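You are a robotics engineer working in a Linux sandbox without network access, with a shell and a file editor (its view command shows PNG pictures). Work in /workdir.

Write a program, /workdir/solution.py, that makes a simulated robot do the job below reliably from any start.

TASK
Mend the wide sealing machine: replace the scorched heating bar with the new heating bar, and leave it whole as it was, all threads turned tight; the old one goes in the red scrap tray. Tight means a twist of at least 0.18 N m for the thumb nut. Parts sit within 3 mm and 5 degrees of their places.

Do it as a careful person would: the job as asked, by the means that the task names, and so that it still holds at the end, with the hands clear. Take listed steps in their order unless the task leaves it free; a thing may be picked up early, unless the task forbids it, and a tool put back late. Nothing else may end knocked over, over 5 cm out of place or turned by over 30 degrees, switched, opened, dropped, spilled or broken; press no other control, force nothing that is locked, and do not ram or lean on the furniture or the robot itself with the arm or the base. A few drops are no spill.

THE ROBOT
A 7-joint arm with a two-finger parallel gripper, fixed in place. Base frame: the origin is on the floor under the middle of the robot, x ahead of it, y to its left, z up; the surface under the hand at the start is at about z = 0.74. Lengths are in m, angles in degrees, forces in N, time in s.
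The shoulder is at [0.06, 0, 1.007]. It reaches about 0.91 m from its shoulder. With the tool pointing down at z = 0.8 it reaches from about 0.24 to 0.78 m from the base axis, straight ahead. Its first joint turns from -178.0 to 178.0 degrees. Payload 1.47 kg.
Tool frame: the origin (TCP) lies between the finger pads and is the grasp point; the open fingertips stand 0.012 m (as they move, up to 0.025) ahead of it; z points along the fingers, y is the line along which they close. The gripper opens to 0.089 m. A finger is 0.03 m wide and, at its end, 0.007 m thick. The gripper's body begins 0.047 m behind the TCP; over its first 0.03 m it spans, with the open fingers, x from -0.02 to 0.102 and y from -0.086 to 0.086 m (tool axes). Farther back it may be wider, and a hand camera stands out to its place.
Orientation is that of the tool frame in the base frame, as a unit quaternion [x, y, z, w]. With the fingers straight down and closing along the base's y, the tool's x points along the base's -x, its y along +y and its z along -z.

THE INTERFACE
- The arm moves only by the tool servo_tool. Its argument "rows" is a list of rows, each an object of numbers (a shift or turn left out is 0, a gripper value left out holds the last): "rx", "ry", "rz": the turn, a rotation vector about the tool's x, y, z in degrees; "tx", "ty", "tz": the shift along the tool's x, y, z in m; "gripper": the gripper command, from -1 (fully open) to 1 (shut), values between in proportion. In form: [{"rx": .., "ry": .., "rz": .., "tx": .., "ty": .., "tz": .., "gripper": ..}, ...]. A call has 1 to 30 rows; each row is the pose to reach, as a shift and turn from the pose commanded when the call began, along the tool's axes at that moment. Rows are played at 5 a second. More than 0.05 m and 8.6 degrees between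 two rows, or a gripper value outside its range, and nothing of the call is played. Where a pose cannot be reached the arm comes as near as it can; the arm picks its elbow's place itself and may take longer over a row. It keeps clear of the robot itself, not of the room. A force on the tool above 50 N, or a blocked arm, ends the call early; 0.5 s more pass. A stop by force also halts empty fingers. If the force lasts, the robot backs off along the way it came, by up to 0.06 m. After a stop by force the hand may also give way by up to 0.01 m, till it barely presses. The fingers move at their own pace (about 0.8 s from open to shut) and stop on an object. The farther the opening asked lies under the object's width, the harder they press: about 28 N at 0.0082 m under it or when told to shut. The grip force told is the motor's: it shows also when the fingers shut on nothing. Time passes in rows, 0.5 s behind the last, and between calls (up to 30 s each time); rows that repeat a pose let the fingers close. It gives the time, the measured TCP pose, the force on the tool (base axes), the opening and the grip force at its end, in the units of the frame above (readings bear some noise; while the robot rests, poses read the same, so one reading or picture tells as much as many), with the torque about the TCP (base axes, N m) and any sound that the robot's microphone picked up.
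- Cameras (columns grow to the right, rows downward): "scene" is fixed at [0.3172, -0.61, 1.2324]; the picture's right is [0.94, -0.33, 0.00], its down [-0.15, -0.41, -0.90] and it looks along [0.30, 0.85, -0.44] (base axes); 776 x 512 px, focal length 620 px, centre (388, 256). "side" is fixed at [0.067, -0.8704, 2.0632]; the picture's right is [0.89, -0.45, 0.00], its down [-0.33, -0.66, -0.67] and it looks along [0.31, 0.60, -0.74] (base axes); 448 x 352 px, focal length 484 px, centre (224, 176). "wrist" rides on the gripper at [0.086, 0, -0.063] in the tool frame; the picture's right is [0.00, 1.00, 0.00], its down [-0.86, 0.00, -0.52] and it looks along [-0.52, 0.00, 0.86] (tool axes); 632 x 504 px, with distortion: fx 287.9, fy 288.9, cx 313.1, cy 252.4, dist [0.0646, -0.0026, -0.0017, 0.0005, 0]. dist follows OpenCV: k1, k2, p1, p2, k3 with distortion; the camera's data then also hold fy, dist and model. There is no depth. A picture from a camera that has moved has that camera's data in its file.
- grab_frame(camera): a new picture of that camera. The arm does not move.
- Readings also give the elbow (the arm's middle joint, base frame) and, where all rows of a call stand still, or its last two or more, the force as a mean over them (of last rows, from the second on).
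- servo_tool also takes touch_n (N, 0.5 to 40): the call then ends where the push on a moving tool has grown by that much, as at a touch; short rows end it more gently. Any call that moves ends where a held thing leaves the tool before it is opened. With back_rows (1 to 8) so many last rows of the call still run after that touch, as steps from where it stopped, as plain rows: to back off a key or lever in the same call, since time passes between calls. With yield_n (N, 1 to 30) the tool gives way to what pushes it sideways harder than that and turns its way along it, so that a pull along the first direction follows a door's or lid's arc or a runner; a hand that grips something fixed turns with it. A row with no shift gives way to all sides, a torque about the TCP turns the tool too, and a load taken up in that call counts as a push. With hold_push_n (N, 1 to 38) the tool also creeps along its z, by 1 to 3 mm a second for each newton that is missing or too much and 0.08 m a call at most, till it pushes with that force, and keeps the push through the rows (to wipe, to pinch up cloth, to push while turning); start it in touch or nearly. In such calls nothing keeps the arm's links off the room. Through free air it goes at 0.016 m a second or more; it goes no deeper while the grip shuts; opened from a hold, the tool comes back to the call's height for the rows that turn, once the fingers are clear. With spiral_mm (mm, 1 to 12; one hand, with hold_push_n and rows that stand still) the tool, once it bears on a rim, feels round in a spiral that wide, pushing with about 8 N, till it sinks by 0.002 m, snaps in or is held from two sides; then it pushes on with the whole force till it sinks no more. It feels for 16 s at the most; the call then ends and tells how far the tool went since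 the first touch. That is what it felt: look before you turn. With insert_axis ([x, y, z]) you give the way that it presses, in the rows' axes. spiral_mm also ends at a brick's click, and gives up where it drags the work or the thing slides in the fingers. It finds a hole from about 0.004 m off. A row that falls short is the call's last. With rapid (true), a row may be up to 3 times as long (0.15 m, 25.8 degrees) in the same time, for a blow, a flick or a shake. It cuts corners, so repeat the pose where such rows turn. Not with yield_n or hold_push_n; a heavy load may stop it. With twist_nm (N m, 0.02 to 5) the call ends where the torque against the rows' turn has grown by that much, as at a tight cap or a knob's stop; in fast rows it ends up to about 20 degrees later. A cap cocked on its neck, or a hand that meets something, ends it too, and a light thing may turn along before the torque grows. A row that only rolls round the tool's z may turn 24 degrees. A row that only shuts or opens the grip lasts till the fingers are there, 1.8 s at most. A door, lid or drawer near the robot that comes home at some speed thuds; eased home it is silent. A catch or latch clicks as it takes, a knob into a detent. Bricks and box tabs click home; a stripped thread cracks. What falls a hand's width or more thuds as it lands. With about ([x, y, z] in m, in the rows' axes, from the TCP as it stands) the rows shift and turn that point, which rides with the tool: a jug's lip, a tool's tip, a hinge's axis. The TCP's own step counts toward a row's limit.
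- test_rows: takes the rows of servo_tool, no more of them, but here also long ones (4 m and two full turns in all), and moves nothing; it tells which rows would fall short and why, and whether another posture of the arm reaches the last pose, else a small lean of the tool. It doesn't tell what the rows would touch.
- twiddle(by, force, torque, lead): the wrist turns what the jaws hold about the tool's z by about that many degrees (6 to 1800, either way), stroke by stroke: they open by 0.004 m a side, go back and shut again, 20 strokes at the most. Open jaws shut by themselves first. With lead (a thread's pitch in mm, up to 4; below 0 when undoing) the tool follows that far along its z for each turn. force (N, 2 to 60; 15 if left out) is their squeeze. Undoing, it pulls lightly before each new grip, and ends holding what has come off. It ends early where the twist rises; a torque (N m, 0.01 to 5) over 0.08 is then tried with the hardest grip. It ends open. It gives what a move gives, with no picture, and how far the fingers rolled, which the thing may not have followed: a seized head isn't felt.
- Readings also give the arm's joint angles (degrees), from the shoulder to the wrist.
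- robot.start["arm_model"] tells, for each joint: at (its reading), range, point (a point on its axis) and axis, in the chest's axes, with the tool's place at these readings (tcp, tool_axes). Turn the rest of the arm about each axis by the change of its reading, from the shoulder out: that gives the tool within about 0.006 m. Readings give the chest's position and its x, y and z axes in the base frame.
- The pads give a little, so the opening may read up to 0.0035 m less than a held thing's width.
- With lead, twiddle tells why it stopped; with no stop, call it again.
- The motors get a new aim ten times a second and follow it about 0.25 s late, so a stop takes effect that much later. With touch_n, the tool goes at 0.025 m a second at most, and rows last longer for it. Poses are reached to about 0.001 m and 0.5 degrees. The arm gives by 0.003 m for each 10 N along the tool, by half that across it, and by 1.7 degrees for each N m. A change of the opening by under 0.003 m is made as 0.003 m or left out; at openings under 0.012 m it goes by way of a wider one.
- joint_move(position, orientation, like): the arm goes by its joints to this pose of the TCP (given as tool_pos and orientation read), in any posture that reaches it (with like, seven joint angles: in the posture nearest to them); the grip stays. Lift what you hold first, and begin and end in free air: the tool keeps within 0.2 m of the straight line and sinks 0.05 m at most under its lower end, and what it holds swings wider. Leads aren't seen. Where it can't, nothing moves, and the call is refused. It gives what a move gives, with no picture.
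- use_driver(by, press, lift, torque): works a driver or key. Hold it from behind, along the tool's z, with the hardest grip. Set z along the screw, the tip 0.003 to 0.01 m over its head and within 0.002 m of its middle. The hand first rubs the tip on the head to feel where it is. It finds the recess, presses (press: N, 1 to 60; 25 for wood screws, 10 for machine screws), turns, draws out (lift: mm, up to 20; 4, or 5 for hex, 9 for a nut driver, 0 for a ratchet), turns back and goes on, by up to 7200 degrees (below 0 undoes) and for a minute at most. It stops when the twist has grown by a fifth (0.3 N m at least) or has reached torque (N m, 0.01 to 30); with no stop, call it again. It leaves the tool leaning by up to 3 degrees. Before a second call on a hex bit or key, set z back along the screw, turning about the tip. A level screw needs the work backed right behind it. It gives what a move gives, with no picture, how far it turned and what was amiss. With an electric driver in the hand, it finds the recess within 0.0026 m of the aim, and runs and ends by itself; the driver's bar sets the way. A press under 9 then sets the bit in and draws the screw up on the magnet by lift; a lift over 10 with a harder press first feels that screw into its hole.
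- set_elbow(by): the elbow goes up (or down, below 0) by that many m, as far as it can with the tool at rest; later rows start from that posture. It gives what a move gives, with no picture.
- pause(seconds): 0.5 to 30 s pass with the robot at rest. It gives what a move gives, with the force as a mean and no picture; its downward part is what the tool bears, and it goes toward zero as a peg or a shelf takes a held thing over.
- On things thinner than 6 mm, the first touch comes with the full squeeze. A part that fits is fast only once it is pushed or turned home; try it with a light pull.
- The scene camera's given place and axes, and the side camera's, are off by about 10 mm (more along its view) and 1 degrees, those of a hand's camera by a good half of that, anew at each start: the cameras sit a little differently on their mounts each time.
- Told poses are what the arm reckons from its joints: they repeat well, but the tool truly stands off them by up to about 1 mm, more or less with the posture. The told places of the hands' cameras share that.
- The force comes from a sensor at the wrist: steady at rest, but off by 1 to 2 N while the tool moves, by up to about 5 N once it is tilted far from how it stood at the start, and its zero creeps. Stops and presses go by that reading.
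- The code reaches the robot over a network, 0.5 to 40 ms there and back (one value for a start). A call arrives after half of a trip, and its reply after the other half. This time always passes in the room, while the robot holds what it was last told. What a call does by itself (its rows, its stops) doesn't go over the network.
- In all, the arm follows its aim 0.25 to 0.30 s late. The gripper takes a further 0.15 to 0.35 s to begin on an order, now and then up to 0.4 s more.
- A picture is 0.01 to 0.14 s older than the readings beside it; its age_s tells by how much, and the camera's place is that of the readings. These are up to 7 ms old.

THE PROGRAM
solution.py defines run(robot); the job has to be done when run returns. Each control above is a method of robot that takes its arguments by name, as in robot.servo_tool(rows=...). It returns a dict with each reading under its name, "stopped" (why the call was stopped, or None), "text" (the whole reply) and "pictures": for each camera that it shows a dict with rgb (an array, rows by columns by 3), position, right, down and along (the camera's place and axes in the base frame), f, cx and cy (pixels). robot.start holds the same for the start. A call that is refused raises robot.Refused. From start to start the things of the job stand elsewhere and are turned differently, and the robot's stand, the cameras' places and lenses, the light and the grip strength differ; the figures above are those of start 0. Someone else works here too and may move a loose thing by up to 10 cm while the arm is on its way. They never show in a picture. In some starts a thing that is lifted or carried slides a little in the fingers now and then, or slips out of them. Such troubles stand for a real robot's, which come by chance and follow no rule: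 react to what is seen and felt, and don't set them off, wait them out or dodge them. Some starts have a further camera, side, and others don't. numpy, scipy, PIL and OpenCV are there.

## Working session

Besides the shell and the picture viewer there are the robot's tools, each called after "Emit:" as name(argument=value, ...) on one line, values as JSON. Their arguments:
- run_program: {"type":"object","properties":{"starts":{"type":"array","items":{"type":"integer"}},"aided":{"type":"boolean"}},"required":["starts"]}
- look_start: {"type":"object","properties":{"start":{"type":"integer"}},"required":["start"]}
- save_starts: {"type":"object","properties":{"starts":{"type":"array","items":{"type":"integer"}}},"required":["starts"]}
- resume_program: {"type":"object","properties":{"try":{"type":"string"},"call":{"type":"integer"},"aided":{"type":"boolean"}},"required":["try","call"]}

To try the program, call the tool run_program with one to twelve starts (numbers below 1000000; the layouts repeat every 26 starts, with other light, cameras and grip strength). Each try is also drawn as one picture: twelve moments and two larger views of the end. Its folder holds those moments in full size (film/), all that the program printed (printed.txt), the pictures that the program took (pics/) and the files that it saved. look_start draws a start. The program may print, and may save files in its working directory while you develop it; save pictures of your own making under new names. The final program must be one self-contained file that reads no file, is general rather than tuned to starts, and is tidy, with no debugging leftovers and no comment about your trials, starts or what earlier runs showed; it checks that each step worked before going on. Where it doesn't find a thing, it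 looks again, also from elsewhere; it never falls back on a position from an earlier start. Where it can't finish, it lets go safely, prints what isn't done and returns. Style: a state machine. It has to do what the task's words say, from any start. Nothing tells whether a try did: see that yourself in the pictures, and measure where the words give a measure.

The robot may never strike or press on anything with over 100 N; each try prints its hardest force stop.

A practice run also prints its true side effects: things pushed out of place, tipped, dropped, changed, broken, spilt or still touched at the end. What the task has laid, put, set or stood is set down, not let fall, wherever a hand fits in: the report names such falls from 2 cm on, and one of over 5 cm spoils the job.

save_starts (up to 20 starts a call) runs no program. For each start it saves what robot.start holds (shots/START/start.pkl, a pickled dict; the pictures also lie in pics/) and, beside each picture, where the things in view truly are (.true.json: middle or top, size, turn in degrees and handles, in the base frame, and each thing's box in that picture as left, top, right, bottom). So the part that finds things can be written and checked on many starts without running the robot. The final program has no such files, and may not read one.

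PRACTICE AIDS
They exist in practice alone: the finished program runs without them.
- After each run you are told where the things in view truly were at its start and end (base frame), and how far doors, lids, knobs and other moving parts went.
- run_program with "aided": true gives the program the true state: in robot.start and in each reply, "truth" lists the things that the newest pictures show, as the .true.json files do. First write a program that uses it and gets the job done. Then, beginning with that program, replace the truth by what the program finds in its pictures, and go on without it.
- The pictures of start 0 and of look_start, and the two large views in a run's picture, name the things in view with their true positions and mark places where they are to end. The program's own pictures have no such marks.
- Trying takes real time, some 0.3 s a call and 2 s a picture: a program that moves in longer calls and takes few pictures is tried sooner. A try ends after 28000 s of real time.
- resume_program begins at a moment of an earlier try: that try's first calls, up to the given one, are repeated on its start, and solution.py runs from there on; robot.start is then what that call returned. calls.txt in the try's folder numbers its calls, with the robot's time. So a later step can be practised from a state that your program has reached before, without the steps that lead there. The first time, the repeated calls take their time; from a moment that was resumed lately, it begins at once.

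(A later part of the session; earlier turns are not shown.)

```bash
cd /workdir; cat src/b_vision.py
```

```text
# ---------------------------------------------------------------------------------------------- pictures

class View:
    """A picture with its camera; mount is the camera's shift and turn from its told place, in its own axes."""

    def __init__(self, picture, mount, table_colour=None):
        self.rgb = np.asarray(picture["rgb"], np.float32)
        self.focal = np.array([picture["f"], picture.get("fy", picture["f"])], float)
        self.centre = np.array([picture["cx"], picture["cy"]], float)
        self.distortion = np.array(picture.get("dist", np.zeros(5)), float)
        self.told_position = np.array(picture["position"], float)
        self.told_axes = Rotation.from_matrix(np.c_[picture["right"], picture["down"], picture["along"]]).as_matrix()
        self.table_colour = self.commonest_green() if table_colour is None else table_colour
        self.remount(mount)

    def remount(self, mount):
        self.position = self.told_position + self.told_axes @ mount[:3]
        self.axes = self.told_axes @ turn_matrix(mount[3:])
        return self

    def commonest_green(self):
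        pixels = cv2.resize(self.rgb, None, fx=0.125, fy=0.125, interpolation=cv2.INTER_AREA).reshape(-1, 3) + 1.0
        bright = pixels[pixels[:, 1] > 0.65 * np.percentile(pixels[:, 1], 90)]
        greenness = np.log(bright[:, 1] ** 2 / bright[:, 0] / bright[:, 2])
        return np.median(bright[greenness > np.percentile(greenness, 85) - 0.06], axis=0)

    def project(self, points):
        local = (points - self.position) @ self.axes
        x, y = np.moveaxis(local[..., :2] / np.maximum(local[..., 2:], 1e-3), -1, 0)
        k1, k2, p1, p2, k3 = self.distortion
        r2 = np.minimum(x * x + y * y, 3.0)
        gain = 1 + r2 * (k1 + r2 * (k2 + r2 * k3))
        bent = np.stack([x * gain + 2 * p1 * x * y + p2 * (r2 + 2 * x * x),
                         y * gain + p1 * (r2 + 2 * y * y) + 2 * p2 * x * y], axis=-1)
        return bent * self.focal + self.centre

    def covers(self, pixels, margin=0):
        return ((pixels >= margin) & (pixels <= np.array(self.rgb.shape[1::-1]) - 1 - margin)).all(axis=-1)

    def clear_of_fingers(self, point):
        _, down, along = (point - self.position) @ self.axes
        return down < 0.12 * along

    def sample(self, points):
        """The colours at a grid of points, and which of them are in the picture."""
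        pixels = self.project(points).astype(np.float32)
        return cv2.remap(self.rgb, pixels, None, cv2.INTER_LINEAR), self.covers(pixels)


class Patch:
    """A view redrawn to scale on a plane, with its colours told against the table's."""

    def __init__(self, view, centre, half, grain, axes=np.eye(3), blur=0.001):
        columns, rows = (np.arange(-round(h / grain), round(h / grain) + 1) * grain for h in np.broadcast_to(half, 2))
        self.grain = grain
        self.points = centre + columns[None, :, None] * axes[:, 0] + rows[:, None, None] * axes[:, 1]
        self.rgb, self.seen = view.sample(self.points)
        logs = np.log((cv2.GaussianBlur(self.rgb, (0, 0), blur / grain) + 1.0) / view.table_colour)
        self.light = logs[..., 1]
        self.red = logs[..., 0] - logs[..., 1]
        self.blue = logs[..., 2] - logs[..., 1]

    def shows(self, material):
        light, red, blue = self.light, self.red, self.blue
        tests = {
            "table": lambda: (light > -0.6) & (abs(red) < 0.075) & (abs(blue + 0.02) < 0.08),
            "nut": lambda: ((light < -0.42) & (light > -1.7) & (abs(red - 0.08) < 0.1) & (blue > -0.03)
                            | (abs(light + 0.4) < 0.18) & (abs(red - 0.1) < 0.035) & (abs(blue - 0.1) < 0.035)),
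            "brass": lambda: (red > 0.12) & (red < 0.5) & (blue < -0.5),
            "gold": lambda: (light > -0.6) & (red > 0.18) & (red < 0.48) & (blue < -0.16),
            "scorched": lambda: (light < np.where(blue > -0.15, -0.25, -0.45)) & (red > 0.15) & (red < 0.6),
            "silver": lambda: (light > -0.5) & (abs(red - 0.12) < 0.07) & (abs(blue - 0.08) < 0.09),
            "cream": lambda: (light > -0.35) & (abs(red - 0.15) < 0.06) & (abs(blue - 0.02) < 0.06),
            "red": lambda: (red > 0.62) & (light > -1.6),
        }
        return (tests[material]() & self.seen).astype(np.float32)

    def ring_mean(self, image, inner, outer):
        """The mean of an image over a ring round each point."""
        span = np.arange(-int(outer / self.grain), int(outer / self.grain) + 1) * self.grain
        radius = np.hypot(*np.meshgrid(span, span))
        kernel = ((radius >= inner) & (radius <= outer)).astype(np.float32)
        return cv2.filter2D(image.astype(np.float32), -1, kernel / kernel.sum(), borderType=cv2.BORDER_CONSTANT)

    def peaks(self, score, least, apart, most):
        """The points of the highest scores, best first."""
        score, found = score.copy(), []
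        while len(found) < most and score.max() > least:
            found.append(self.points[np.unravel_index(score.argmax(), score.shape)])
            score[np.linalg.norm(self.points - found[-1], axis=-1) < apart] = -np.inf
        return found


def hole_shade(rgb):
    """Brightness in which a hole is dark, also where a brass stud shows in it."""
    return np.maximum(rgb[..., 2] - 1.5 * np.maximum(rgb[..., 0] - 1.45 * rgb[..., 2], 0.0), 0.0)


def find_hole(view, near, search, radius, face, axes=np.eye(3)):
    """The middle of a hole in a face of the given material, looked for in the plane through a point."""
    patch = Patch(view, near, search + 3 * radius, 0.0004, axes, blur=0.0006)
    shade = hole_shade(patch.rgb)
    rim = patch.ring_mean(shade, 1.4 * radius, 2.6 * radius)
    depth = 1.0 - patch.ring_mean(shade, 0.0, 0.9 * radius) / (rim + 1.0)
    score = depth * (patch.ring_mean(patch.shows(face), 1.6 * radius, 2.6 * radius) > 0.7)
    score[(np.linalg.norm(patch.points - near, axis=-1) > search) | (patch.ring_mean(patch.seen, 0, 1.3 * radius) < 0.999)] = 0
    found = patch.peaks(score, 0.25, radius, 1)
    if not found:
        return None
    centre = found[0]
    for _ in range(3):
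        patch = Patch(view, centre, 2 * radius, 0.0002, axes)
        shade, distance = hole_shade(patch.rgb), np.linalg.norm(patch.points - centre, axis=-1)
        bright = np.median(shade[patch.seen & (distance > 1.4 * radius) & (distance < 2 * radius)])
        dark = np.percentile(shade[distance < 0.8 * radius], 75)
        weight = np.clip(((bright - shade) / max(bright - dark, 1.0) - 0.3) / 0.4, 0, 1) * (distance < 1.5 * radius) * patch.seen
        if not 0.55 < np.sqrt(weight.sum() / np.pi) * patch.grain / radius < 1.35:
            return None
        centre = np.tensordot(weight, patch.points, 2) / weight.sum()
    return centre


def dark_knobs(view, centre, half):
    """Places in a level plane where something of a nut's size and colours stands alone."""
    patch = Patch(view, centre, half, 0.0015, blur=0.0015)
    dark = patch.shows("nut") + patch.shows("brass")
    score = patch.ring_mean(dark, 0.0, 0.011) - 1.5 * patch.ring_mean(dark, 0.024, 0.032)
    return patch.peaks(score, 0.45, 0.025, 12)


@dataclass(frozen=True)
class Nut:
    """A loose nut: its middle, its axis from the brass collar to the top, and the height of what it lies on."""
    centre: np.ndarray
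    axis: np.ndarray
    support: float

    @property
    def tilt(self):
        return np.degrees(np.arccos(self.axis[2]))

    @property
    def upright(self):
        return self.tilt < 20

    @property
    def on_side(self):
        """Whether it lies on its knob's side, or leans on its rims."""
        return 20 <= self.tilt < 135

    def stencils(self, eye, grain):
        """The shapes of its knob and of its collar, seen from a point, on the level plane through its middle."""
        first = unit(np.cross(self.axis, [0.6, 0.0, 0.8]))
        circle = np.array([x * first + y * np.cross(self.axis, first) for x, y, _ in map(level, range(0, 360, 15))])
        joint, half = COLLAR_HEIGHT - NUT_HEIGHT / 2, round(0.03 / grain)
        parts = [(1, NUT_RADIUS, NUT_HEIGHT / 2), (2, COLLAR_RADIUS, -NUT_HEIGHT / 2)]
        image = np.zeros((2 * half + 1, 2 * half + 1), np.uint8)
        for label, radius, end in parts if (eye - self.centre) @ self.axis < joint else parts[::-1]:
            rays = np.vstack([self.centre + (radius - grain / 2) * circle + h * self.axis for h in (joint, end)]) - eye
            flat = (eye + rays * (self.centre[2] - eye[2]) / rays[:, 2:] - self.centre)[:, :2] / grain + half
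            cv2.fillConvexPoly(image, cv2.convexHull(np.round(16 * flat).astype(np.int32)), label, shift=4)
        return (image == 1).astype(np.float32), (image == 2).astype(np.float32)


def fit_nut(view, near, support, search):
    """The nut lying at this height, near the line of sight to a point, that fits the picture best, and its score."""
    best, best_score = None, 0.0
    for rise, axes in ((NUT_HEIGHT / 2, [UP, -UP]), (NUT_RADIUS, map(level, range(0, 360, 10)))):
        centre = view.position + (near - view.position) * (support + rise - view.position[2]) / (near[2] - view.position[2])
        patch = Patch(view, centre, search + 0.028, 0.0005, blur=0.0006)
        dark, brass = patch.shows("nut"), 2.0 * patch.shows("brass")
        on_ground = patch.ring_mean(sum(map(patch.shows, ("table", "cream", "red"))), 0.019, 0.027) > 0.3
        close = on_ground & (np.linalg.norm(patch.points - centre, axis=-1) < search)
        for axis in axes:
            knob, collar = Nut(centre, axis, support).stencils(view.position, patch.grain)
            window = cv2.dilate(knob + collar, cv2.getStructuringElement(cv2.MORPH_ELLIPSE, (27, 27)))
            on_knob, on_collar = cv2.filter2D(dark, -1, knob), cv2.filter2D(brass, -1, collar)
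            shown = cv2.filter2D(dark + ~patch.seen, -1, window) + cv2.filter2D(brass, -1, knob + collar)
            score = close * 2 * (on_knob + on_collar) / (knob.sum() + 2.0 * collar.sum() + shown)
            score *= (axis[2] > 0.5) | (on_collar > 0.5 * collar.sum())
            if score.max() > best_score:
                best, best_score = Nut(patch.points[np.unravel_index(score.argmax(), score.shape)], axis, support), score.max()
    return best, best_score


def told_by_bore(view, nut):
    """A nut that seems upright from above may also lean; its bore tells which. None if no bore shows."""
    bore = find_hole(view, nut.centre + UP * NUT_HEIGHT / 2, 0.009, BORE_RADIUS, "nut")
    if bore is None or gap(bore, nut.centre) < 0.0025:
        return None if bore is None else nut
    axis = turn_matrix(level(heading(bore - nut.centre) + 90) * NUT_LEAN) @ UP
    return Nut(np.r_[(nut.centre - axis * COLLAR_HEIGHT / 2)[:2], nut.support + LEANING_RISE], axis, nut.support)


@dataclass(frozen=True)
class Machine:
    """The machine, told by the tops of its two nuts; seen from its front, the first is the right one."""
    tops: np.ndarray

    @property
    def table(self):
        return self.tops[:, 2].mean() - NUT_TOP

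    @property
    def along(self):
        return level(heading(self.tops[1] - self.tops[0]))

    @property
    def back(self):
        return np.cross(self.along, UP)

    @property
    def yaw(self):
        return heading(self.back)

    def point(self, back, along, height):
        """A point from its distances behind and along the heating bar's middle and over the table."""
        return self.tops.mean(axis=0) + back * self.back + along * self.along + (height - NUT_TOP) * UP

    def local(self, point):
        offset = point - self.point(0, 0, 0)
        return np.array([offset @ self.back, offset @ self.along, offset[2]])

    def inside(self, point):
        """How far a point lies within the outline of the machine's body; below 0 if outside."""
        back, along, _ = self.local(point)
        return min(back - FRONT, REAR - back, HALF_WIDTH - abs(along))

    def way_out(self, point):
        """The level way from a point into the open: off the machine's nearest wall, or else to the table in front."""
        back, along, _ = self.local(point)
        if self.inside(point) < -0.06:
            return level(heading(self.point(-0.2, 0, 0) - point))
        return -self.back if back - FRONT < HALF_WIDTH - abs(along) else np.sign(along) * self.along

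    def height_at(self, point):
        """The height over the table of what a loose nut would rest on there."""
        back, along, _ = self.local(point)
        if abs(back) < BAR_WIDTH / 2 and abs(along) < BAR_LENGTH / 2:
            return SEAT + BAR_HEIGHT + THREAD * (np.hypot(back, abs(along) - HOLE_OFFSET) < 0.008)
        return DECK * (self.inside(point) > 0)

    def stud(self, index, height):
        return np.r_[self.tops[index, :2], self.table + height]


def find_machine(view):
    """Two nuts with the scorched bar between them and the cream deck behind."""
    knobs = dark_knobs(view, np.r_[view.position[:2] + 0.3 * view.axes[:2, 2], TABLE_GUESS + NUT_TOP], 0.42)
    best, best_score = None, 0.35
    for first in knobs:
        for second in knobs:
            if abs(gap(first, second) - 2 * HOLE_OFFSET) > 0.025:
                continue
            machine = Machine(np.array([first, second]))
            axes = np.c_[machine.along, machine.back, UP]
            bar = Patch(view, machine.point(0, 0, SEAT + BAR_HEIGHT), (0.085, 0.008), 0.002, axes)
            deck = Patch(view, machine.point(0.055, 0, DECK), (0.11, 0.02), 0.002, axes)
            score = bar.shows("scorched").mean() * deck.shows("cream").mean()
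            if score > best_score:
                best, best_score = machine, score
    return best


def adjust(sightings, mount, tops):
    """The camera's mount and the nuts' tops that best explain the (view, nut, pixel) sightings."""
    def misses(values):
        points = values[6:].reshape(2, 3)
        return np.array([view.remount(values[:6]).project(points[nut]) - pixel for view, nut, pixel in sightings])

    def misfit(values):
        pixels, span = misses(values).ravel(), values[9:] - values[6:9]
        return np.r_[np.sign(pixels) * np.sqrt(np.log1p(pixels ** 2)) / 0.4, values[:3] / 0.006, values[3:6] / 0.7,
                     (np.linalg.norm(span) - 2 * HOLE_OFFSET) / 0.0005, span[2] / 0.0005,
                     (values[8::3].mean() - TABLE_GUESS - NUT_TOP) / 0.01]

    values = least_squares(misfit, np.r_[mount, tops.ravel()], x_scale=[0.001] * 3 + [0.1] * 3 + [0.001] * 6).x
    return values[:6], values[6:].reshape(2, 3), np.linalg.norm(misses(values), axis=1)


@dataclass(frozen=True)
class Bar:
    """A bar, told by the middle of its top face and its axes: along, across, out of that face."""
    centre: np.ndarray
    axes: np.ndarray
    share: float = 0.0    # of its visible outline that fits the picture it was found in

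    @classmethod
    def lying(cls, centre, direction, normal=UP):
        along = unit(direction)
        across = unit(np.cross(normal, along))
        return cls(centre, np.c_[along, across, np.cross(along, across)])

    def point(self, along, across=0.0, out=0.0):
        return self.centre + self.axes @ np.array([along, across, out])

    def at_height(self, z):
        return Bar(np.r_[self.centre[:2], z], self.axes)

    def reversed(self):
        return Bar(self.centre, self.axes * [-1.0, -1.0, 1.0])

    def distance(self, other):
        """How far apart two bars lie, at the worse of their holes."""
        return max(np.linalg.norm(self.point(s) - other.point(s)) for s in (-HOLE_OFFSET, HOLE_OFFSET))


@dataclass(frozen=True)
class Grip:
    """A bar and the pose of the tool that holds it, at one moment."""
    bar: Bar
    pose: Pose

    def bar_at(self, pose):
        """The bar once the tool has gone to another pose."""
        matrix = pose.axes @ self.pose.axes.T
        return Bar(pose.position + matrix @ (self.bar.centre - self.pose.position), matrix @ self.bar.axes)

    def pose_for(self, target):
        """The tool's pose that puts the bar at a target."""
        matrix = target.axes @ self.bar.axes.T
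        return Pose.from_axes(target.centre + matrix @ (self.pose.position - self.bar.centre), matrix @ self.pose.axes, self.pose.yaw)


def bar_score(patch, sleeve, angle):
    """How well a bar, turned by this angle in the patch, fits at each of its points."""
    band, silver = patch.shows(sleeve), patch.shows("silver")
    span = np.arange(-round(0.135 / patch.grain), round(0.135 / patch.grain) + 1) * patch.grain
    x, y = np.meshgrid(span, span[abs(span) < 0.135 * abs(level(angle)[1]) + 0.03])
    dx, dy, _ = level(angle)
    along, across = abs(x * dx + y * dy), abs(y * dx - x * dy)
    middle = (along < SLEEVE_OFFSET) & (across < BAR_WIDTH / 2)
    ends = (along < BAR_LENGTH / 2) & (across < BAR_WIDTH / 2) & ~middle
    flanks = (along < SLEEVE_OFFSET) & (across < BAR_WIDTH) & ~middle
    weights = ((band, 1.0 * middle - flanks - ends), (silver, 1.0 * ends - middle))
    return sum(cv2.filter2D(image, -1, (weight / (middle | ends).sum()).astype(np.float32), borderType=cv2.BORDER_CONSTANT)
               for image, weight in weights)


def bar_outline():
    """Points on the edges of a bar's top face in its own axes, and the ways across these edges, from the plain side."""
    marks = []
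    for side in (-1, 1):
        for along in np.arange(-0.126, 0.127, 0.004):
            proud = SLEEVE_THICKNESS * (abs(along) < SLEEVE_OFFSET)
            marks.append((along, side * (BAR_WIDTH / 2 + (proud or -BEVEL)), proud, 0, side))
        for across in (-0.009, -0.007, -0.005, 0.005, 0.007, 0.009):
            marks.append((side * SLEEVE_OFFSET, across, SLEEVE_THICKNESS, -side, 0))
            marks.append((side * (BAR_LENGTH / 2 - BEVEL), across, 0, side, 0))
        for x, y, _ in map(level, range(0, 360, 20)):
            marks.append((side * HOLE_OFFSET + HOLE_RADIUS * x, HOLE_RADIUS * y, 0, -x, -y))
    marks = np.array(marks)
    return marks[:, :3], np.c_[marks[:, 3:], np.zeros(len(marks))]


def find_edges(view, points, ways, normal, search):
    """Near each point, the first clear edge met along its way: its pixel (NaN if none), and the way in the picture."""
    pixels = view.project(points)
    lengthwise = view.project(points + 0.001 * np.cross(normal, ways)) - pixels
    lengthwise /= np.linalg.norm(lengthwise, axis=1, keepdims=True)
    crosswise = lengthwise[:, ::-1] * [1, -1]
    scale = ((view.project(points + 0.001 * ways) - pixels) * crosswise).sum(axis=1, keepdims=True) / 0.001
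    crosswise *= np.sign(scale)
    steps = np.arange(-24, 24.1, 0.25)
    lines = pixels[:, None] + steps[:, None] * crosswise[:, None]
    profiles = np.mean([cv2.remap(view.rgb, (lines + k * lengthwise[:, None]).astype(np.float32), None, cv2.INTER_LINEAR,
                                  borderMode=cv2.BORDER_REPLICATE) for k in range(-2, 3)], axis=0)
    slope = 4 * np.linalg.norm(gaussian_filter1d(profiles, 3.0, axis=1, order=1), axis=2)
    crest = (slope > np.roll(slope, 1, axis=1)) & (slope >= np.roll(slope, -1, axis=1))
    slope *= abs(steps) <= np.maximum(abs(scale) * search, 1.5)
    crest &= slope > np.maximum(5.0, 0.3 * slope.max(axis=1, keepdims=True))
    found = pixels + steps[crest.argmax(axis=1), None] * crosswise
    found[~(crest.any(axis=1) & view.covers(pixels, 3))] = np.nan
    return found, crosswise


def match_colours(view, guess, sleeve, search):
    """The bar, in the plane of a guess and near it, whose sleeve and bare ends agree best with the picture."""
    patch = Patch(view, guess.centre, (BAR_LENGTH / 2 + search, BAR_WIDTH + search), 0.001, guess.axes)
    scores = {angle: bar_score(patch, sleeve, angle) for angle in np.arange(-6, 6.1, 1.5)}
    angle = max(scores, key=lambda a: scores[a].max())
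    return Bar(patch.points[np.unravel_index(scores[angle].argmax(), patch.seen.shape)], guess.axes @ turn_matrix(UP * angle))


def match_outline(view, bar):
    """A bar's pose refined on the edges in the picture."""
    marks, ways = bar_outline()

    def pixels(trial):
        return view.project(trial.centre + marks @ trial.axes.T)

    def moved(values):
        return Bar(bar.centre + values[:3], bar.axes @ turn_matrix([0.0, values[3], values[4]]))

    def misfit(values):
        misses = ((pixels(moved(values)) - found) * crosswise).sum(axis=1)
        return np.r_[np.nan_to_num(misses, nan=10.0), values[:3] / 0.02, values[3:] / 10.0]

    for search, softness in ((0.005, 1.5), (0.0035, 0.8), (0.002, 0.4), (0.001, 0.4)):
        found, crosswise = find_edges(view, bar.centre + marks @ bar.axes.T, ways @ bar.axes.T, bar.axes[:, 2], search)
        fit = least_squares(misfit, np.zeros(5), loss="cauchy", f_scale=softness, x_scale=[0.001] * 3 + [0.3] * 2, ftol=1e-6)
        bar = moved(fit.x)
    ranges = np.linalg.norm(bar.centre + marks @ bar.axes.T - view.position, axis=1)
    good = abs(fit.fun[:-5]) < np.maximum(0.8, 0.00045 * view.focal[0] / ranges)
    visible, long = view.covers(pixels(bar), 3), abs(ways[:, 0]) < 0.1
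    shares = good[long].sum() / max(visible[long].sum(), 70), good[~long].sum() / max(visible[~long].sum(), 10)
    return replace(bar, share=min(shares))


def fit_bar(view, guess, sleeve, search=0.02, pivot=None):
    """The pose of a bar near a guess, which may also have tipped about a pivot; or None."""
    pivot = guess.centre if pivot is None else pivot
    best = replace(guess, share=0.0)
    for tip in (0, -4, 4, -9, 9, -15, 15, -22, 22):
        matrix = turn_matrix(guess.axes[:, 1] * tip)
        bar = Bar(pivot + matrix @ (guess.centre - pivot), matrix @ guess.axes)
        for _ in range(2):
            bar = match_outline(view, match_colours(view, bar, sleeve, search))
            best = max(best, bar, key=lambda fit: fit.share)
            if best.share > 0.75:
                return best
        if best.share > 0.6:
            break
    return best if best.share > 0.5 else None


def find_bars(view, centre, half, sleeve):
    """Bars with a sleeve of the given material that may lie near a level plane, the likeliest first."""
    patch = Patch(view, centre, half, 0.003, blur=0.002)
    angles = np.arange(0, 180, 3)
    scores = np.array([bar_score(patch, sleeve, angle) for angle in angles])
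    middles = patch.peaks(scores.max(axis=0), 0.22, 0.05, 4)
    return [Bar.lying(middle, level(angles[scores[:, (patch.points == middle).all(axis=-1)].argmax()])) for middle in middles]


def find_tray(view, centre, half, least=0.3):
    """The middle of the red tray's rim and the direction of its length, if at least that share of it shows; or None."""
    patch = Patch(view, centre, half, 0.003, blur=0.0015)
    red = cv2.morphologyEx(patch.shows("red"), cv2.MORPH_OPEN, np.ones((3, 3), np.uint8))
    table = patch.shows("table")
    x, y = np.meshgrid(*[np.arange(-58, 59) * patch.grain] * 2)

    def total(image, region):
        area = TRAY_LENGTH * TRAY_WIDTH / patch.grain ** 2
        return cv2.filter2D(image, -1, region.astype(np.float32) / area, borderType=cv2.BORDER_CONSTANT)

    def match(angle):
        dx, dy, _ = level(angle)
        beyond = np.maximum(abs(x * dx + y * dy) - TRAY_LENGTH / 2, abs(y * dx - x * dy) - TRAY_WIDTH / 2)
        inside, around = beyond < 0, (beyond > 0) & (beyond < 0.015)
        score = total(red - 2 * table, inside) + total(0.5 * table - red, around)
        place = np.unravel_index(score.argmax(), score.shape)
        return score[place], angle, place, inside, around

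    coarse = max((match(angle) for angle in range(0, 180, 6)), key=lambda m: m[0])[1]
    _, angle, place, inside, around = max((match(coarse + d) for d in range(-4, 5)), key=lambda m: m[0])
    if total(red, inside)[place] < least or total(table, inside)[place] > 0.06 or total(red, around)[place] > 0.1:
        return None
    return patch.points[place], level(angle)
```

```bash
cd /workdir; sed -n 1,400p src/c_job.py
```

```text
# ---------------------------------------------------------------------------------------------- the job

class Job:
    """Each state is a method that does one step, checks it, and returns the next state or raises Failed."""

    def __init__(self, robot):
        self.robot = robot
        self.arm = Arm(robot)
        self.mount = np.zeros(6)
        self.table_colour = None
        self.machine = None
        self.calibrated = False
        self.tray = None                # the middle of its rim, and its direction
        self.bars = {}                  # where each bar was last, by its sleeve
        self.grip = None
        self.scrapped = self.seated = self.inspected = False
        self.nuts = ["on", "on"]        # for each stud: on (to be undone), off, started or tight
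        self.lifts = [0.0, 0.0]         # how far each nut on a stud stands over its seat
        self.stud = 0
        self.parked = []                # loose nuts that stand ready
        self.stray = None               # where a loose nut that isn't parked was last
        self.nut = self.nut_view = None     # the stray nut as found, and its picture
        self.nut_in_hand = None         # the top of the held nut's bore, in the tool's axes
        self.nut_spot = None            # where a nut was set down last, and the way in which the table is free there
        self.blocked = []               # grips at which the fingers met something
        self.hemmed = None              # the top of a thing that has to be drawn into the open
        self.slides = 0

    # ------------------------------------------------------------------ the course of the job

    def run(self):
        state, troubles = self.next_step, 0
        for _ in range(250):
            if state is None or troubles > 15:
                break
            try:
                state = state()
            except (Failed, self.robot.Refused) as trouble:
                print(f"{state.__name__}: {trouble}")
                state, troubles = self.recover, troubles + 1
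        if state is not None:
            self.give_up()

    def next_step(self):
        """Picks the next step from what is done so far."""
        if not self.calibrated:
            return self.find_machine
        if not self.bars:
            return self.survey
        if self.nuts.count("off") > len(self.parked):
            return self.find_nut
        if "on" in self.nuts:
            self.stud = self.nuts.index("on")
            return self.undo_nut
        if not (self.scrapped and self.seated):
            return self.take_bar
        for wanted, state in (("started", self.tighten_nut), ("off", self.take_nut)):
            if wanted in self.nuts:
                self.stud = self.nuts.index(wanted)
                return state
        return None if self.inspected else self.inspect

    def recover(self):
        """Sets down what is held, notes where it is left, and rises clear."""
        arm = self.arm
        if arm.holding:
            over = arm.aim.at_height(max(arm.aim.position[2], self.table + BAR_CARRY + BAR_HEIGHT + BAR_GRIP))
            if self.machine.inside(over.position) > -0.05 and arm.feel_to(over, 10):
                arm.glide(over.shifted(-self.machine.back * (0.18 + self.machine.local(over.position)[0])), 0.02, touch_n=10)
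            arm.feel_to(arm.aim.at_height(self.table + 0.02), 5)
        if self.grip:
            self.bars[self.sleeve], self.grip = self.grip.bar_at(arm.pose), None
        self.stray = np.r_[arm.pose.position[:2], self.table + NUT_HEIGHT / 2]
        arm.release(max(NUT_OPENING, arm.opening + 0.008 * arm.squeezing))
        arm.glide(arm.aim.shifted(UP * 0.05), 0.02)
        arm.glide(Pose(arm.aim.position, arm.aim.yaw).raised(self.clear_height))
        return self.next_step

    def give_up(self):
        try:
            self.recover()
        except (Failed, self.robot.Refused):
            self.arm.release(NUT_OPENING)
        steps = (("the old bar in the scrap tray", self.scrapped), ("the new bar on the studs", self.seated),
                 ("both thumb nuts tight", self.nuts == ["tight", "tight"]), ("the last inspection", self.inspected))
        print("Not done:", "; ".join(step for step, done in steps if not done))

    def inspect(self):
        """Looks whether the old bar is still in the tray, and the new one is in its place under both nuts."""
        self.scrapped = self.old_bar_in_tray()
        if not self.scrapped:
            return self.next_step
        view = self.look_over(self.seat().centre, self.machine.yaw + 180, self.clear_height - self.table)
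        if not self.shows_on_seat(view, "gold"):
            raise Failed("the new bar doesn't show in its place")
        if any(find_hole(view, top, 0.004, BORE_RADIUS, "nut") is None for top in self.machine.tops):
            raise Failed("a thumb nut doesn't show in its place")
        self.inspected = True
        print("Done: the old bar is in the scrap tray, the new one is in its place, and both nuts are tight.")
        return self.next_step

    # ------------------------------------------------------------------ looking, and judging poses

    @property
    def table(self):
        return self.machine.table if self.machine else TABLE_GUESS

    @property
    def clear_height(self):
        """A height of the TCP at which the fingers pass over the raised press bar."""
        return self.table + PRESS_TOP + FINGERTIP + 0.025

    def look(self):
        return View(self.arm.picture(), self.mount, self.table_colour)

    def look_over(self, spot, yaw=None, height=0.28):
        """A picture from high up, with a spot of the table in the clear part of it."""
        yaw = min((90.0, 270.0), key=lambda y: abs(y - self.arm.aim.yaw)) if yaw is None else yaw
        position = np.r_[spot[:2], self.table + height] - 0.03 * level(yaw)
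        if self.machine:
            position -= self.machine.back * max(self.machine.local(position)[0] - REAR, 0.0)
        self.arm.travel(Pose(within_reach(position), yaw), self.clear_height, opening=FULL_OPENING)
        return self.look()

    def search(self, first):
        """Pictures of the table round the machine, each with its spot, beginning at a given one."""
        spots = [self.machine.point(back, along, 0) for back, along in
                 ((0, -0.28), (0, 0.28), (-0.12, 0), (0.03, 0), (-0.18, -0.3), (-0.18, 0.3), (0.05, -0.45), (0.05, 0.45))]
        for spot in [first] + sorted(spots, key=lambda s: gap(s, first)):
            yield self.look_over(spot), spot

    def awkwardness(self, pose):
        """A cost for a low pose: beyond reach, near the wrist's limit, at the press bar, far behind, or down on a stud."""
        cost = 100.0 * max(pose.overreach, 0.0) + 10.0 * (gap(pose.position, SHOULDER) < NEAREST)
        cost += 0.05 * max(abs(wrist_angle(pose.position, pose.yaw)) - 160, 0.0)
        cost += 20.0 * (abs(wrist_angle(pose.position, pose.yaw)) > WRIST_LIMIT)
        for back, along, _ in map(self.machine.local, pose.position + HAND_CORNERS @ pose.axes.T):
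            cost += 10.0 * (back > PRESS_FRONT and abs(along) < HALF_WIDTH - 0.02) + 10.0 * max(back - REAR - 0.05, 0.0)
        for x, y, z in (self.machine.tops - pose.position) @ pose.axes:
            cost += 3.0 * (-0.03 < x < 0.12 and abs(y) < 0.06 and z < -0.045)
        return cost

    def crowding(self, view, pose, opening):
        """A cost for what shows, or has been felt, where the open fingers would be."""
        tips = pose.position + FINGERTIP * pose.axes[:, 2]
        patch = Patch(view, tips, (FINGER_WIDTH / 2 + 0.004, 0.05), 0.001, turn_matrix(UP * pose.yaw))
        clutter = patch.seen * (1.0 - patch.shows("table")) * (1.0 - patch.shows("cream") * (tips[2] > self.table + DECK))
        beyond = abs((patch.points - tips) @ level(pose.yaw + 90)) - opening / 2
        felt = sum(gap(other.position, pose.position) < 0.012 and abs(wrap(2 * (other.yaw - pose.yaw))) < 50 for other in self.blocked)
        cost = 6.0 * clutter[(beyond > -0.001) & (beyond < 0.011)].mean() + 1.5 * clutter[beyond > 0.011].mean()
        return cost + 3.0 * felt + 4.0 * self.on_wall(pose)

    def on_wall(self, pose):
        """Whether the open fingers, which widen upwards, would meet the machine's body."""
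        depth = self.table + DECK + FINGERTIP - pose.position[2]
        corners = np.array(list(product((-1, 1), (-1, 1), (0,)))) * [FINGER_WIDTH / 2, 0.026 + 0.33 * depth, 0.0]
        return depth > 0.003 and max(map(self.machine.inside, pose.position + corners @ pose.axes.T)) > 0.002

    def hemmed_in(self, pose):
        return self.on_wall(pose) or sum(gap(other.position, pose.position) < 0.16 for other in self.blocked) >= 3

    def approach(self, goal, opening):
        """Takes the empty hand to a pose: straight if that is close by, else over everything."""
        near = gap(goal.position, self.arm.aim.position) < 0.09 and abs(goal.yaw - self.arm.aim.yaw) < 20
        self.arm.travel(goal, goal.position[2] if near else self.clear_height, opening=opening)

    def carry(self, goal, clearance):
        """Takes the held thing to a pose by way of the machine's front, where it has room to turn."""
        arm, machine = self.arm, self.machine
        height = goal.position[2] - self.table
        arm.go(replace(arm.aim.at_height(goal.position[2]), lean=goal.lean).reachable(), 0.015)
        if gap(goal.position, arm.aim.position) > 0.06 or abs(goal.yaw - arm.aim.yaw) > 20:
            for pose in (arm.aim, goal):
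                back, along, _ = machine.local(pose.position)
                if back > -clearance:
                    arm.go(Pose(machine.point(-clearance, along, height), pose.yaw, goal.lean), 0.025)
        arm.go(goal, 0.025)

    def reach_round(self, pose):
        """Lowers the open fingers round a thing."""
        if not self.arm.feel_to(pose, 6, slack=0.003):
            self.blocked.append(pose)
            raise Failed("something is in the fingers' way")

    def drag_clear(self):
        """Draws a thing that the fingers can't get round into the open, with the shut fingers pressed on its top."""
        arm, top = self.arm, self.hemmed
        way = self.machine.way_out(top)
        yaws = [y for side in (-90, 90) for y in wrist_yaws(top, heading(way) + side)]
        pose = min((Pose(top + UP * FINGERTIP, y).turned(20.0 * np.cross(UP, way), top) for y in yaws), key=self.awkwardness)
        self.blocked = []
        if self.awkwardness(pose) > 5:
            raise Failed("a thing lies out of reach")
        self.approach(pose.shifted(UP * 0.06), 0.0)
        arm.feel_to(pose.shifted(-UP * 0.006), 6)
        if arm.pose.position[2] > pose.position[2] + 0.012:
            raise Failed("something is in the fingers' way")
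        arm.glide(arm.aim.shifted(way * 0.03), 0.003, hold_push_n=5)
        arm.go(arm.aim.shifted(UP * 0.06), 0.02)
        self.stray = top + way * 0.03
        return self.next_step

    # ------------------------------------------------------------------ getting to know the place

    def find_machine(self):
        self.machine, self.mount = None, np.zeros(6)
        for spot in ((0.55, 0.08), (0.55, -0.15), (0.55, 0.3), (0.4, 0.0), (0.45, -0.4), (0.45, 0.5)):
            for yaw in sorted((90.0, 270.0), key=lambda y: abs(y - self.arm.aim.yaw)):
                view = self.look_over(spot, yaw, height=0.36)
                self.machine = find_machine(view)
                if self.machine:
                    self.table_colour = view.table_colour
                    return self.calibrate
        raise Failed("the sealing machine wasn't found")

    def calibrate(self):
        """Sees both nuts from several sides and leans, which gives their places and the camera's mount."""
        def sight(view, search, steepness):
            bores = [find_hole(view.remount(self.mount), top, search, BORE_RADIUS, "nut") for top in self.machine.tops]
            return [(view, nut, view.project(bore)) for nut, bore in enumerate(bores)
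                    if bore is not None and unit(view.position - bore)[2] > steepness]

        def refit():
            if not sightings:
                raise Failed("the thumb nuts don't show")
            self.mount, tops, errors = adjust(sightings, self.mount, self.machine.tops)
            self.machine = Machine(tops)
            return [nut for (_, nut, _), error in zip(sightings, errors) if error < 1.2]

        # Each is: place behind and along the bar, height over the nuts, yaw, tip.
        side = [(0, -0.035, 0.17, 90, 0), (0, -0.035, 0.045, 90, 0), (0, -0.12, 0.15, 90, -20), (0, 0.04, 0.19, 90, 20)]
        stations = side + [(0, 0, 0.17, 180, 0), (-0.045, 0, 0.19, 180, 15)]
        stations += [(back, -along, height, 360 - yaw, tip) for back, along, height, yaw, tip in side[::-1]]
        views, sightings = [], []
        for back, along, height, yaw, tip in stations[::-1] if self.arm.aim.yaw > 180 else stations:
            goal = Pose.tipped(self.machine.point(back, along, NUT_TOP + height), self.machine.yaw + yaw, tip)
            self.arm.travel(goal, self.clear_height, opening=0.06)
            views.append(self.look())
            sightings += sight(views[-1], 0.02, 0.62)
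            refit()
        for search in (0.006, 0.004):
            sightings = [sighting for view in views for sighting in sight(view, search, 0.0)]
            good = refit()
        if min(good.count(0), good.count(1)) < 5:
            raise Failed("the pictures of the thumb nuts don't agree")
        self.calibrated = True
        return self.next_step

    def survey(self):
        """Makes sure that the tray and the new bar are there before anything is taken apart."""
        self.locate_tray()
        self.bars = {"gold": self.locate_bar("gold", self.machine.point(0, -0.28, 0))[0], "scorched": self.seat()}
        return self.next_step

    def locate_tray(self):
        """Finds the tray; returns the picture that shows it."""
        for view, spot in self.search(self.tray[0] if self.tray else self.machine.point(0, 0.28, 0)):
            tray = find_tray(view, np.r_[spot[:2], self.table + TRAY_RIM], 0.36)
            if tray and gap(tray[0], spot) > 0.08:
                view = self.look_over(tray[0])
                tray = find_tray(view, tray[0], 0.25)
            if tray:
                self.tray = tray
                return view
        raise Failed("the scrap tray wasn't found")

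    def shows_on_seat(self, view, sleeve):
        seat = self.seat()
        return Patch(view, seat.centre, (0.09, 0.009), 0.002, seat.axes).shows(sleeve).mean() > 0.5

    def bar_in(self, view, spot, sleeve):
        """The bar with this sleeve, if it lies near a spot in the picture; or None."""
        seat = self.seat()
        ends = [Patch(view, seat.point(s), (0.003, 0.008), 0.001, seat.axes).shows("silver").mean() for s in (-0.107, 0.107)]
        if sleeve == "scorched" and self.shows_on_seat(view, sleeve) and min(ends) > 0.4:
            return seat
        fits = []
        for height in (0.017, 0.045, 0.075):
            for guess in find_bars(view, np.r_[spot[:2], self.table + height], 0.33, sleeve)[:2]:
                bar = fit_bar(view, guess, sleeve)
                if bar and 0.005 < bar.centre[2] - self.table < 0.11 and abs(bar.axes[2, 0]) < 0.45:
                    if bar.share > 0.75:
                        return bar
                    fits.append(bar)
        return max(fits, key=lambda fit: fit.share, default=None)

    def locate_bar(self, sleeve, first):
        """The bar with this sleeve, and a picture from over it."""
        for view, spot in self.search(first):
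            bar = self.bar_in(view, spot, sleeve)
            if bar and gap(bar.centre, spot) > 0.05:
                view = self.look_over(bar.centre)
                bar = self.bar_in(view, bar.centre, sleeve)
            if bar:
                return bar, view
        raise Failed(f"the {'new' if sleeve == 'gold' else 'old'} heating bar wasn't found")

    # ------------------------------------------------------------------ nuts on the studs

    def stroke(self):
        """The least and the greatest yaw for turning the present nut, with the camera off the press bar."""
        straight = wrist_angle(self.machine.tops[self.stud], 0.0)
        if self.stud == 0:
            return max(self.machine.yaw + 10, straight - WRIST_LIMIT + 10), self.machine.yaw + 140
        return self.machine.yaw + 220, min(self.machine.yaw + 350, straight + WRIST_LIMIT - 10)

    def roll(self, start, yaw, step):
        """Steps that turn the tool about the present stud's axis and follow its thread."""
        count = max(1, int(np.ceil(abs(yaw - start.yaw) / step)))
        turns = (yaw - start.yaw) * np.arange(1, count + 1) / count
        return [(start.turned(UP * turn, self.machine.tops[self.stud]).shifted(UP * PITCH * turn / 360), None) for turn in turns]

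    def nut_pose(self, yaw):
        """The tool's pose for holding the nut on the present stud."""
        return Pose(self.machine.stud(self.stud, NUT_TOP + NUT_GRIP + max(self.lifts[self.stud], 0.0)), yaw)

    def reach_stud(self, yaw):
        """Brings the fingers round the nut on the present stud, unless they are there."""
        pose = self.nut_pose(yaw)
        if np.linalg.norm(self.arm.pose.position - pose.position) < 0.008:
            return
        self.approach(pose.shifted(UP * 0.035), NUT_OPENING)
        if find_hole(self.look(), pose.position - UP * NUT_GRIP, 0.01, BORE_RADIUS, "nut") is None:
            if self.lifts[self.stud] > THREAD - 0.002:
                self.nuts[self.stud] = "off"
            raise Failed("no thumb nut shows on its stud")
        self.reach_round(pose)

    def new_hold(self, yaw):
        """Steps that let go of the nut on the stud and turn back to a yaw."""
        start = self.arm.aim.at_height(self.nut_pose(yaw).position[2])
        count = max(1, int(np.ceil(abs(yaw - start.yaw) / 23.0)))
        back = [(self.nut_pose(y), None) for y in np.linspace(start.yaw, yaw, count + 1)]
        return [(start, None), (start, NUT_OPENING)] + back + back[-1:]

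    def screw(self, yaw, step, before=(), rest=0, **options):
        """After some steps, if any, turns the gripped nut to a yaw; returns why that stopped, or None."""
        arm = self.arm
        start = before[-1][0] if before else arm.aim
        turn = self.roll(start, yaw, step)
        stopped = arm.play(list(before) + turn + turn[-1:] * rest, **options)
        if not arm.grips(2 * NUT_RADIUS):
            raise Failed("the fingers lost the thumb nut")
        self.lifts[self.stud] = min(self.lifts[self.stud] + PITCH * (arm.aim.yaw - start.yaw) / 360, THREAD + 0.001)
        return stopped

    def comes_off(self):
        """A light pull on the held nut; tells whether it followed. The pull is left on."""
        z = self.arm.pose.position[2]
        self.arm.play([(self.arm.aim.at_height(z + 0.003), None)] * 2)
        return self.arm.pose.position[2] - z > 0.0013

    def undo_nut(self):
        first, last = self.stroke()
        self.reach_stud(first)
        for _ in range(40):
            self.screw(last, 23.0, before=self.new_hold(first) + [(self.nut_pose(first), 0.0)])
            if self.comes_off() and self.comes_off():
                self.nuts[self.stud], self.arm.holding = "off", True
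                return self.park_nut
        raise Failed("the thumb nut doesn't come off")

    def start_nut(self):
        """Puts the held nut on its stud, and turns it till it holds against a light pull."""
        arm = self.arm
        last, first = self.stroke()
        on_tip = Pose(self.machine.stud(self.stud, STUD_TIP + NUT_HEIGHT), first)
        self.carry(on_tip.shifted(UP * (NUT_CARRY - STUD_TIP) - on_tip.axes @ self.nut_in_hand), 0.0)
        bore = self.held_bore()
        if (bore is None or np.linalg.norm(bore - self.nut_in_hand) > 0.0008) and self.slides < 3:
            print("start_nut: the nut has slid in the fingers")
            self.slides += 1
            return self.park_nut
        on_tip = on_tip.shifted(-on_tip.axes @ (self.nut_in_hand if bore is None else bore))
        arm.go(on_tip.shifted(UP * 0.003), 0.004)
        arm.feel_to(on_tip.shifted(-UP * 0.01), 4)
        if on_tip.position[2] - arm.pose.position[2] < 0.003:
            arm.play([(arm.aim, None)] * 10, hold_push_n=5, spiral_mm=4)
        if on_tip.position[2] - arm.pose.position[2] < 0.003:
            raise Failed("the thumb nut doesn't go on its stud")
        for _ in range(4):
            self.screw(last, 12.0, hold_push_n=4)
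            self.lifts[self.stud] = arm.pose.position[2] - on_tip.position[2] + STUD_TIP + NUT_HEIGHT - NUT_TOP
            if not self.comes_off():
                self.nuts[self.stud], arm.holding, self.slides = "started", False, 0
                return self.tighten_nut
            arm.play(self.roll(arm.aim, first, 23.0))
        raise Failed("the thumb nut doesn't catch its thread")

    def tighten_nut(self):
        """Runs the nut down till it bears on the bar."""
        last, first = self.stroke()
        self.reach_stud(first)
        for _ in range(40):
            self.arm.play(self.new_hold(first) + [(self.nut_pose(first), 0.0)])
            if self.screw(last, 20.0, twist_nm=0.15):
                return self.snug_nut
        self.nuts[self.stud], self.lifts[self.stud] = "on", THREAD
```

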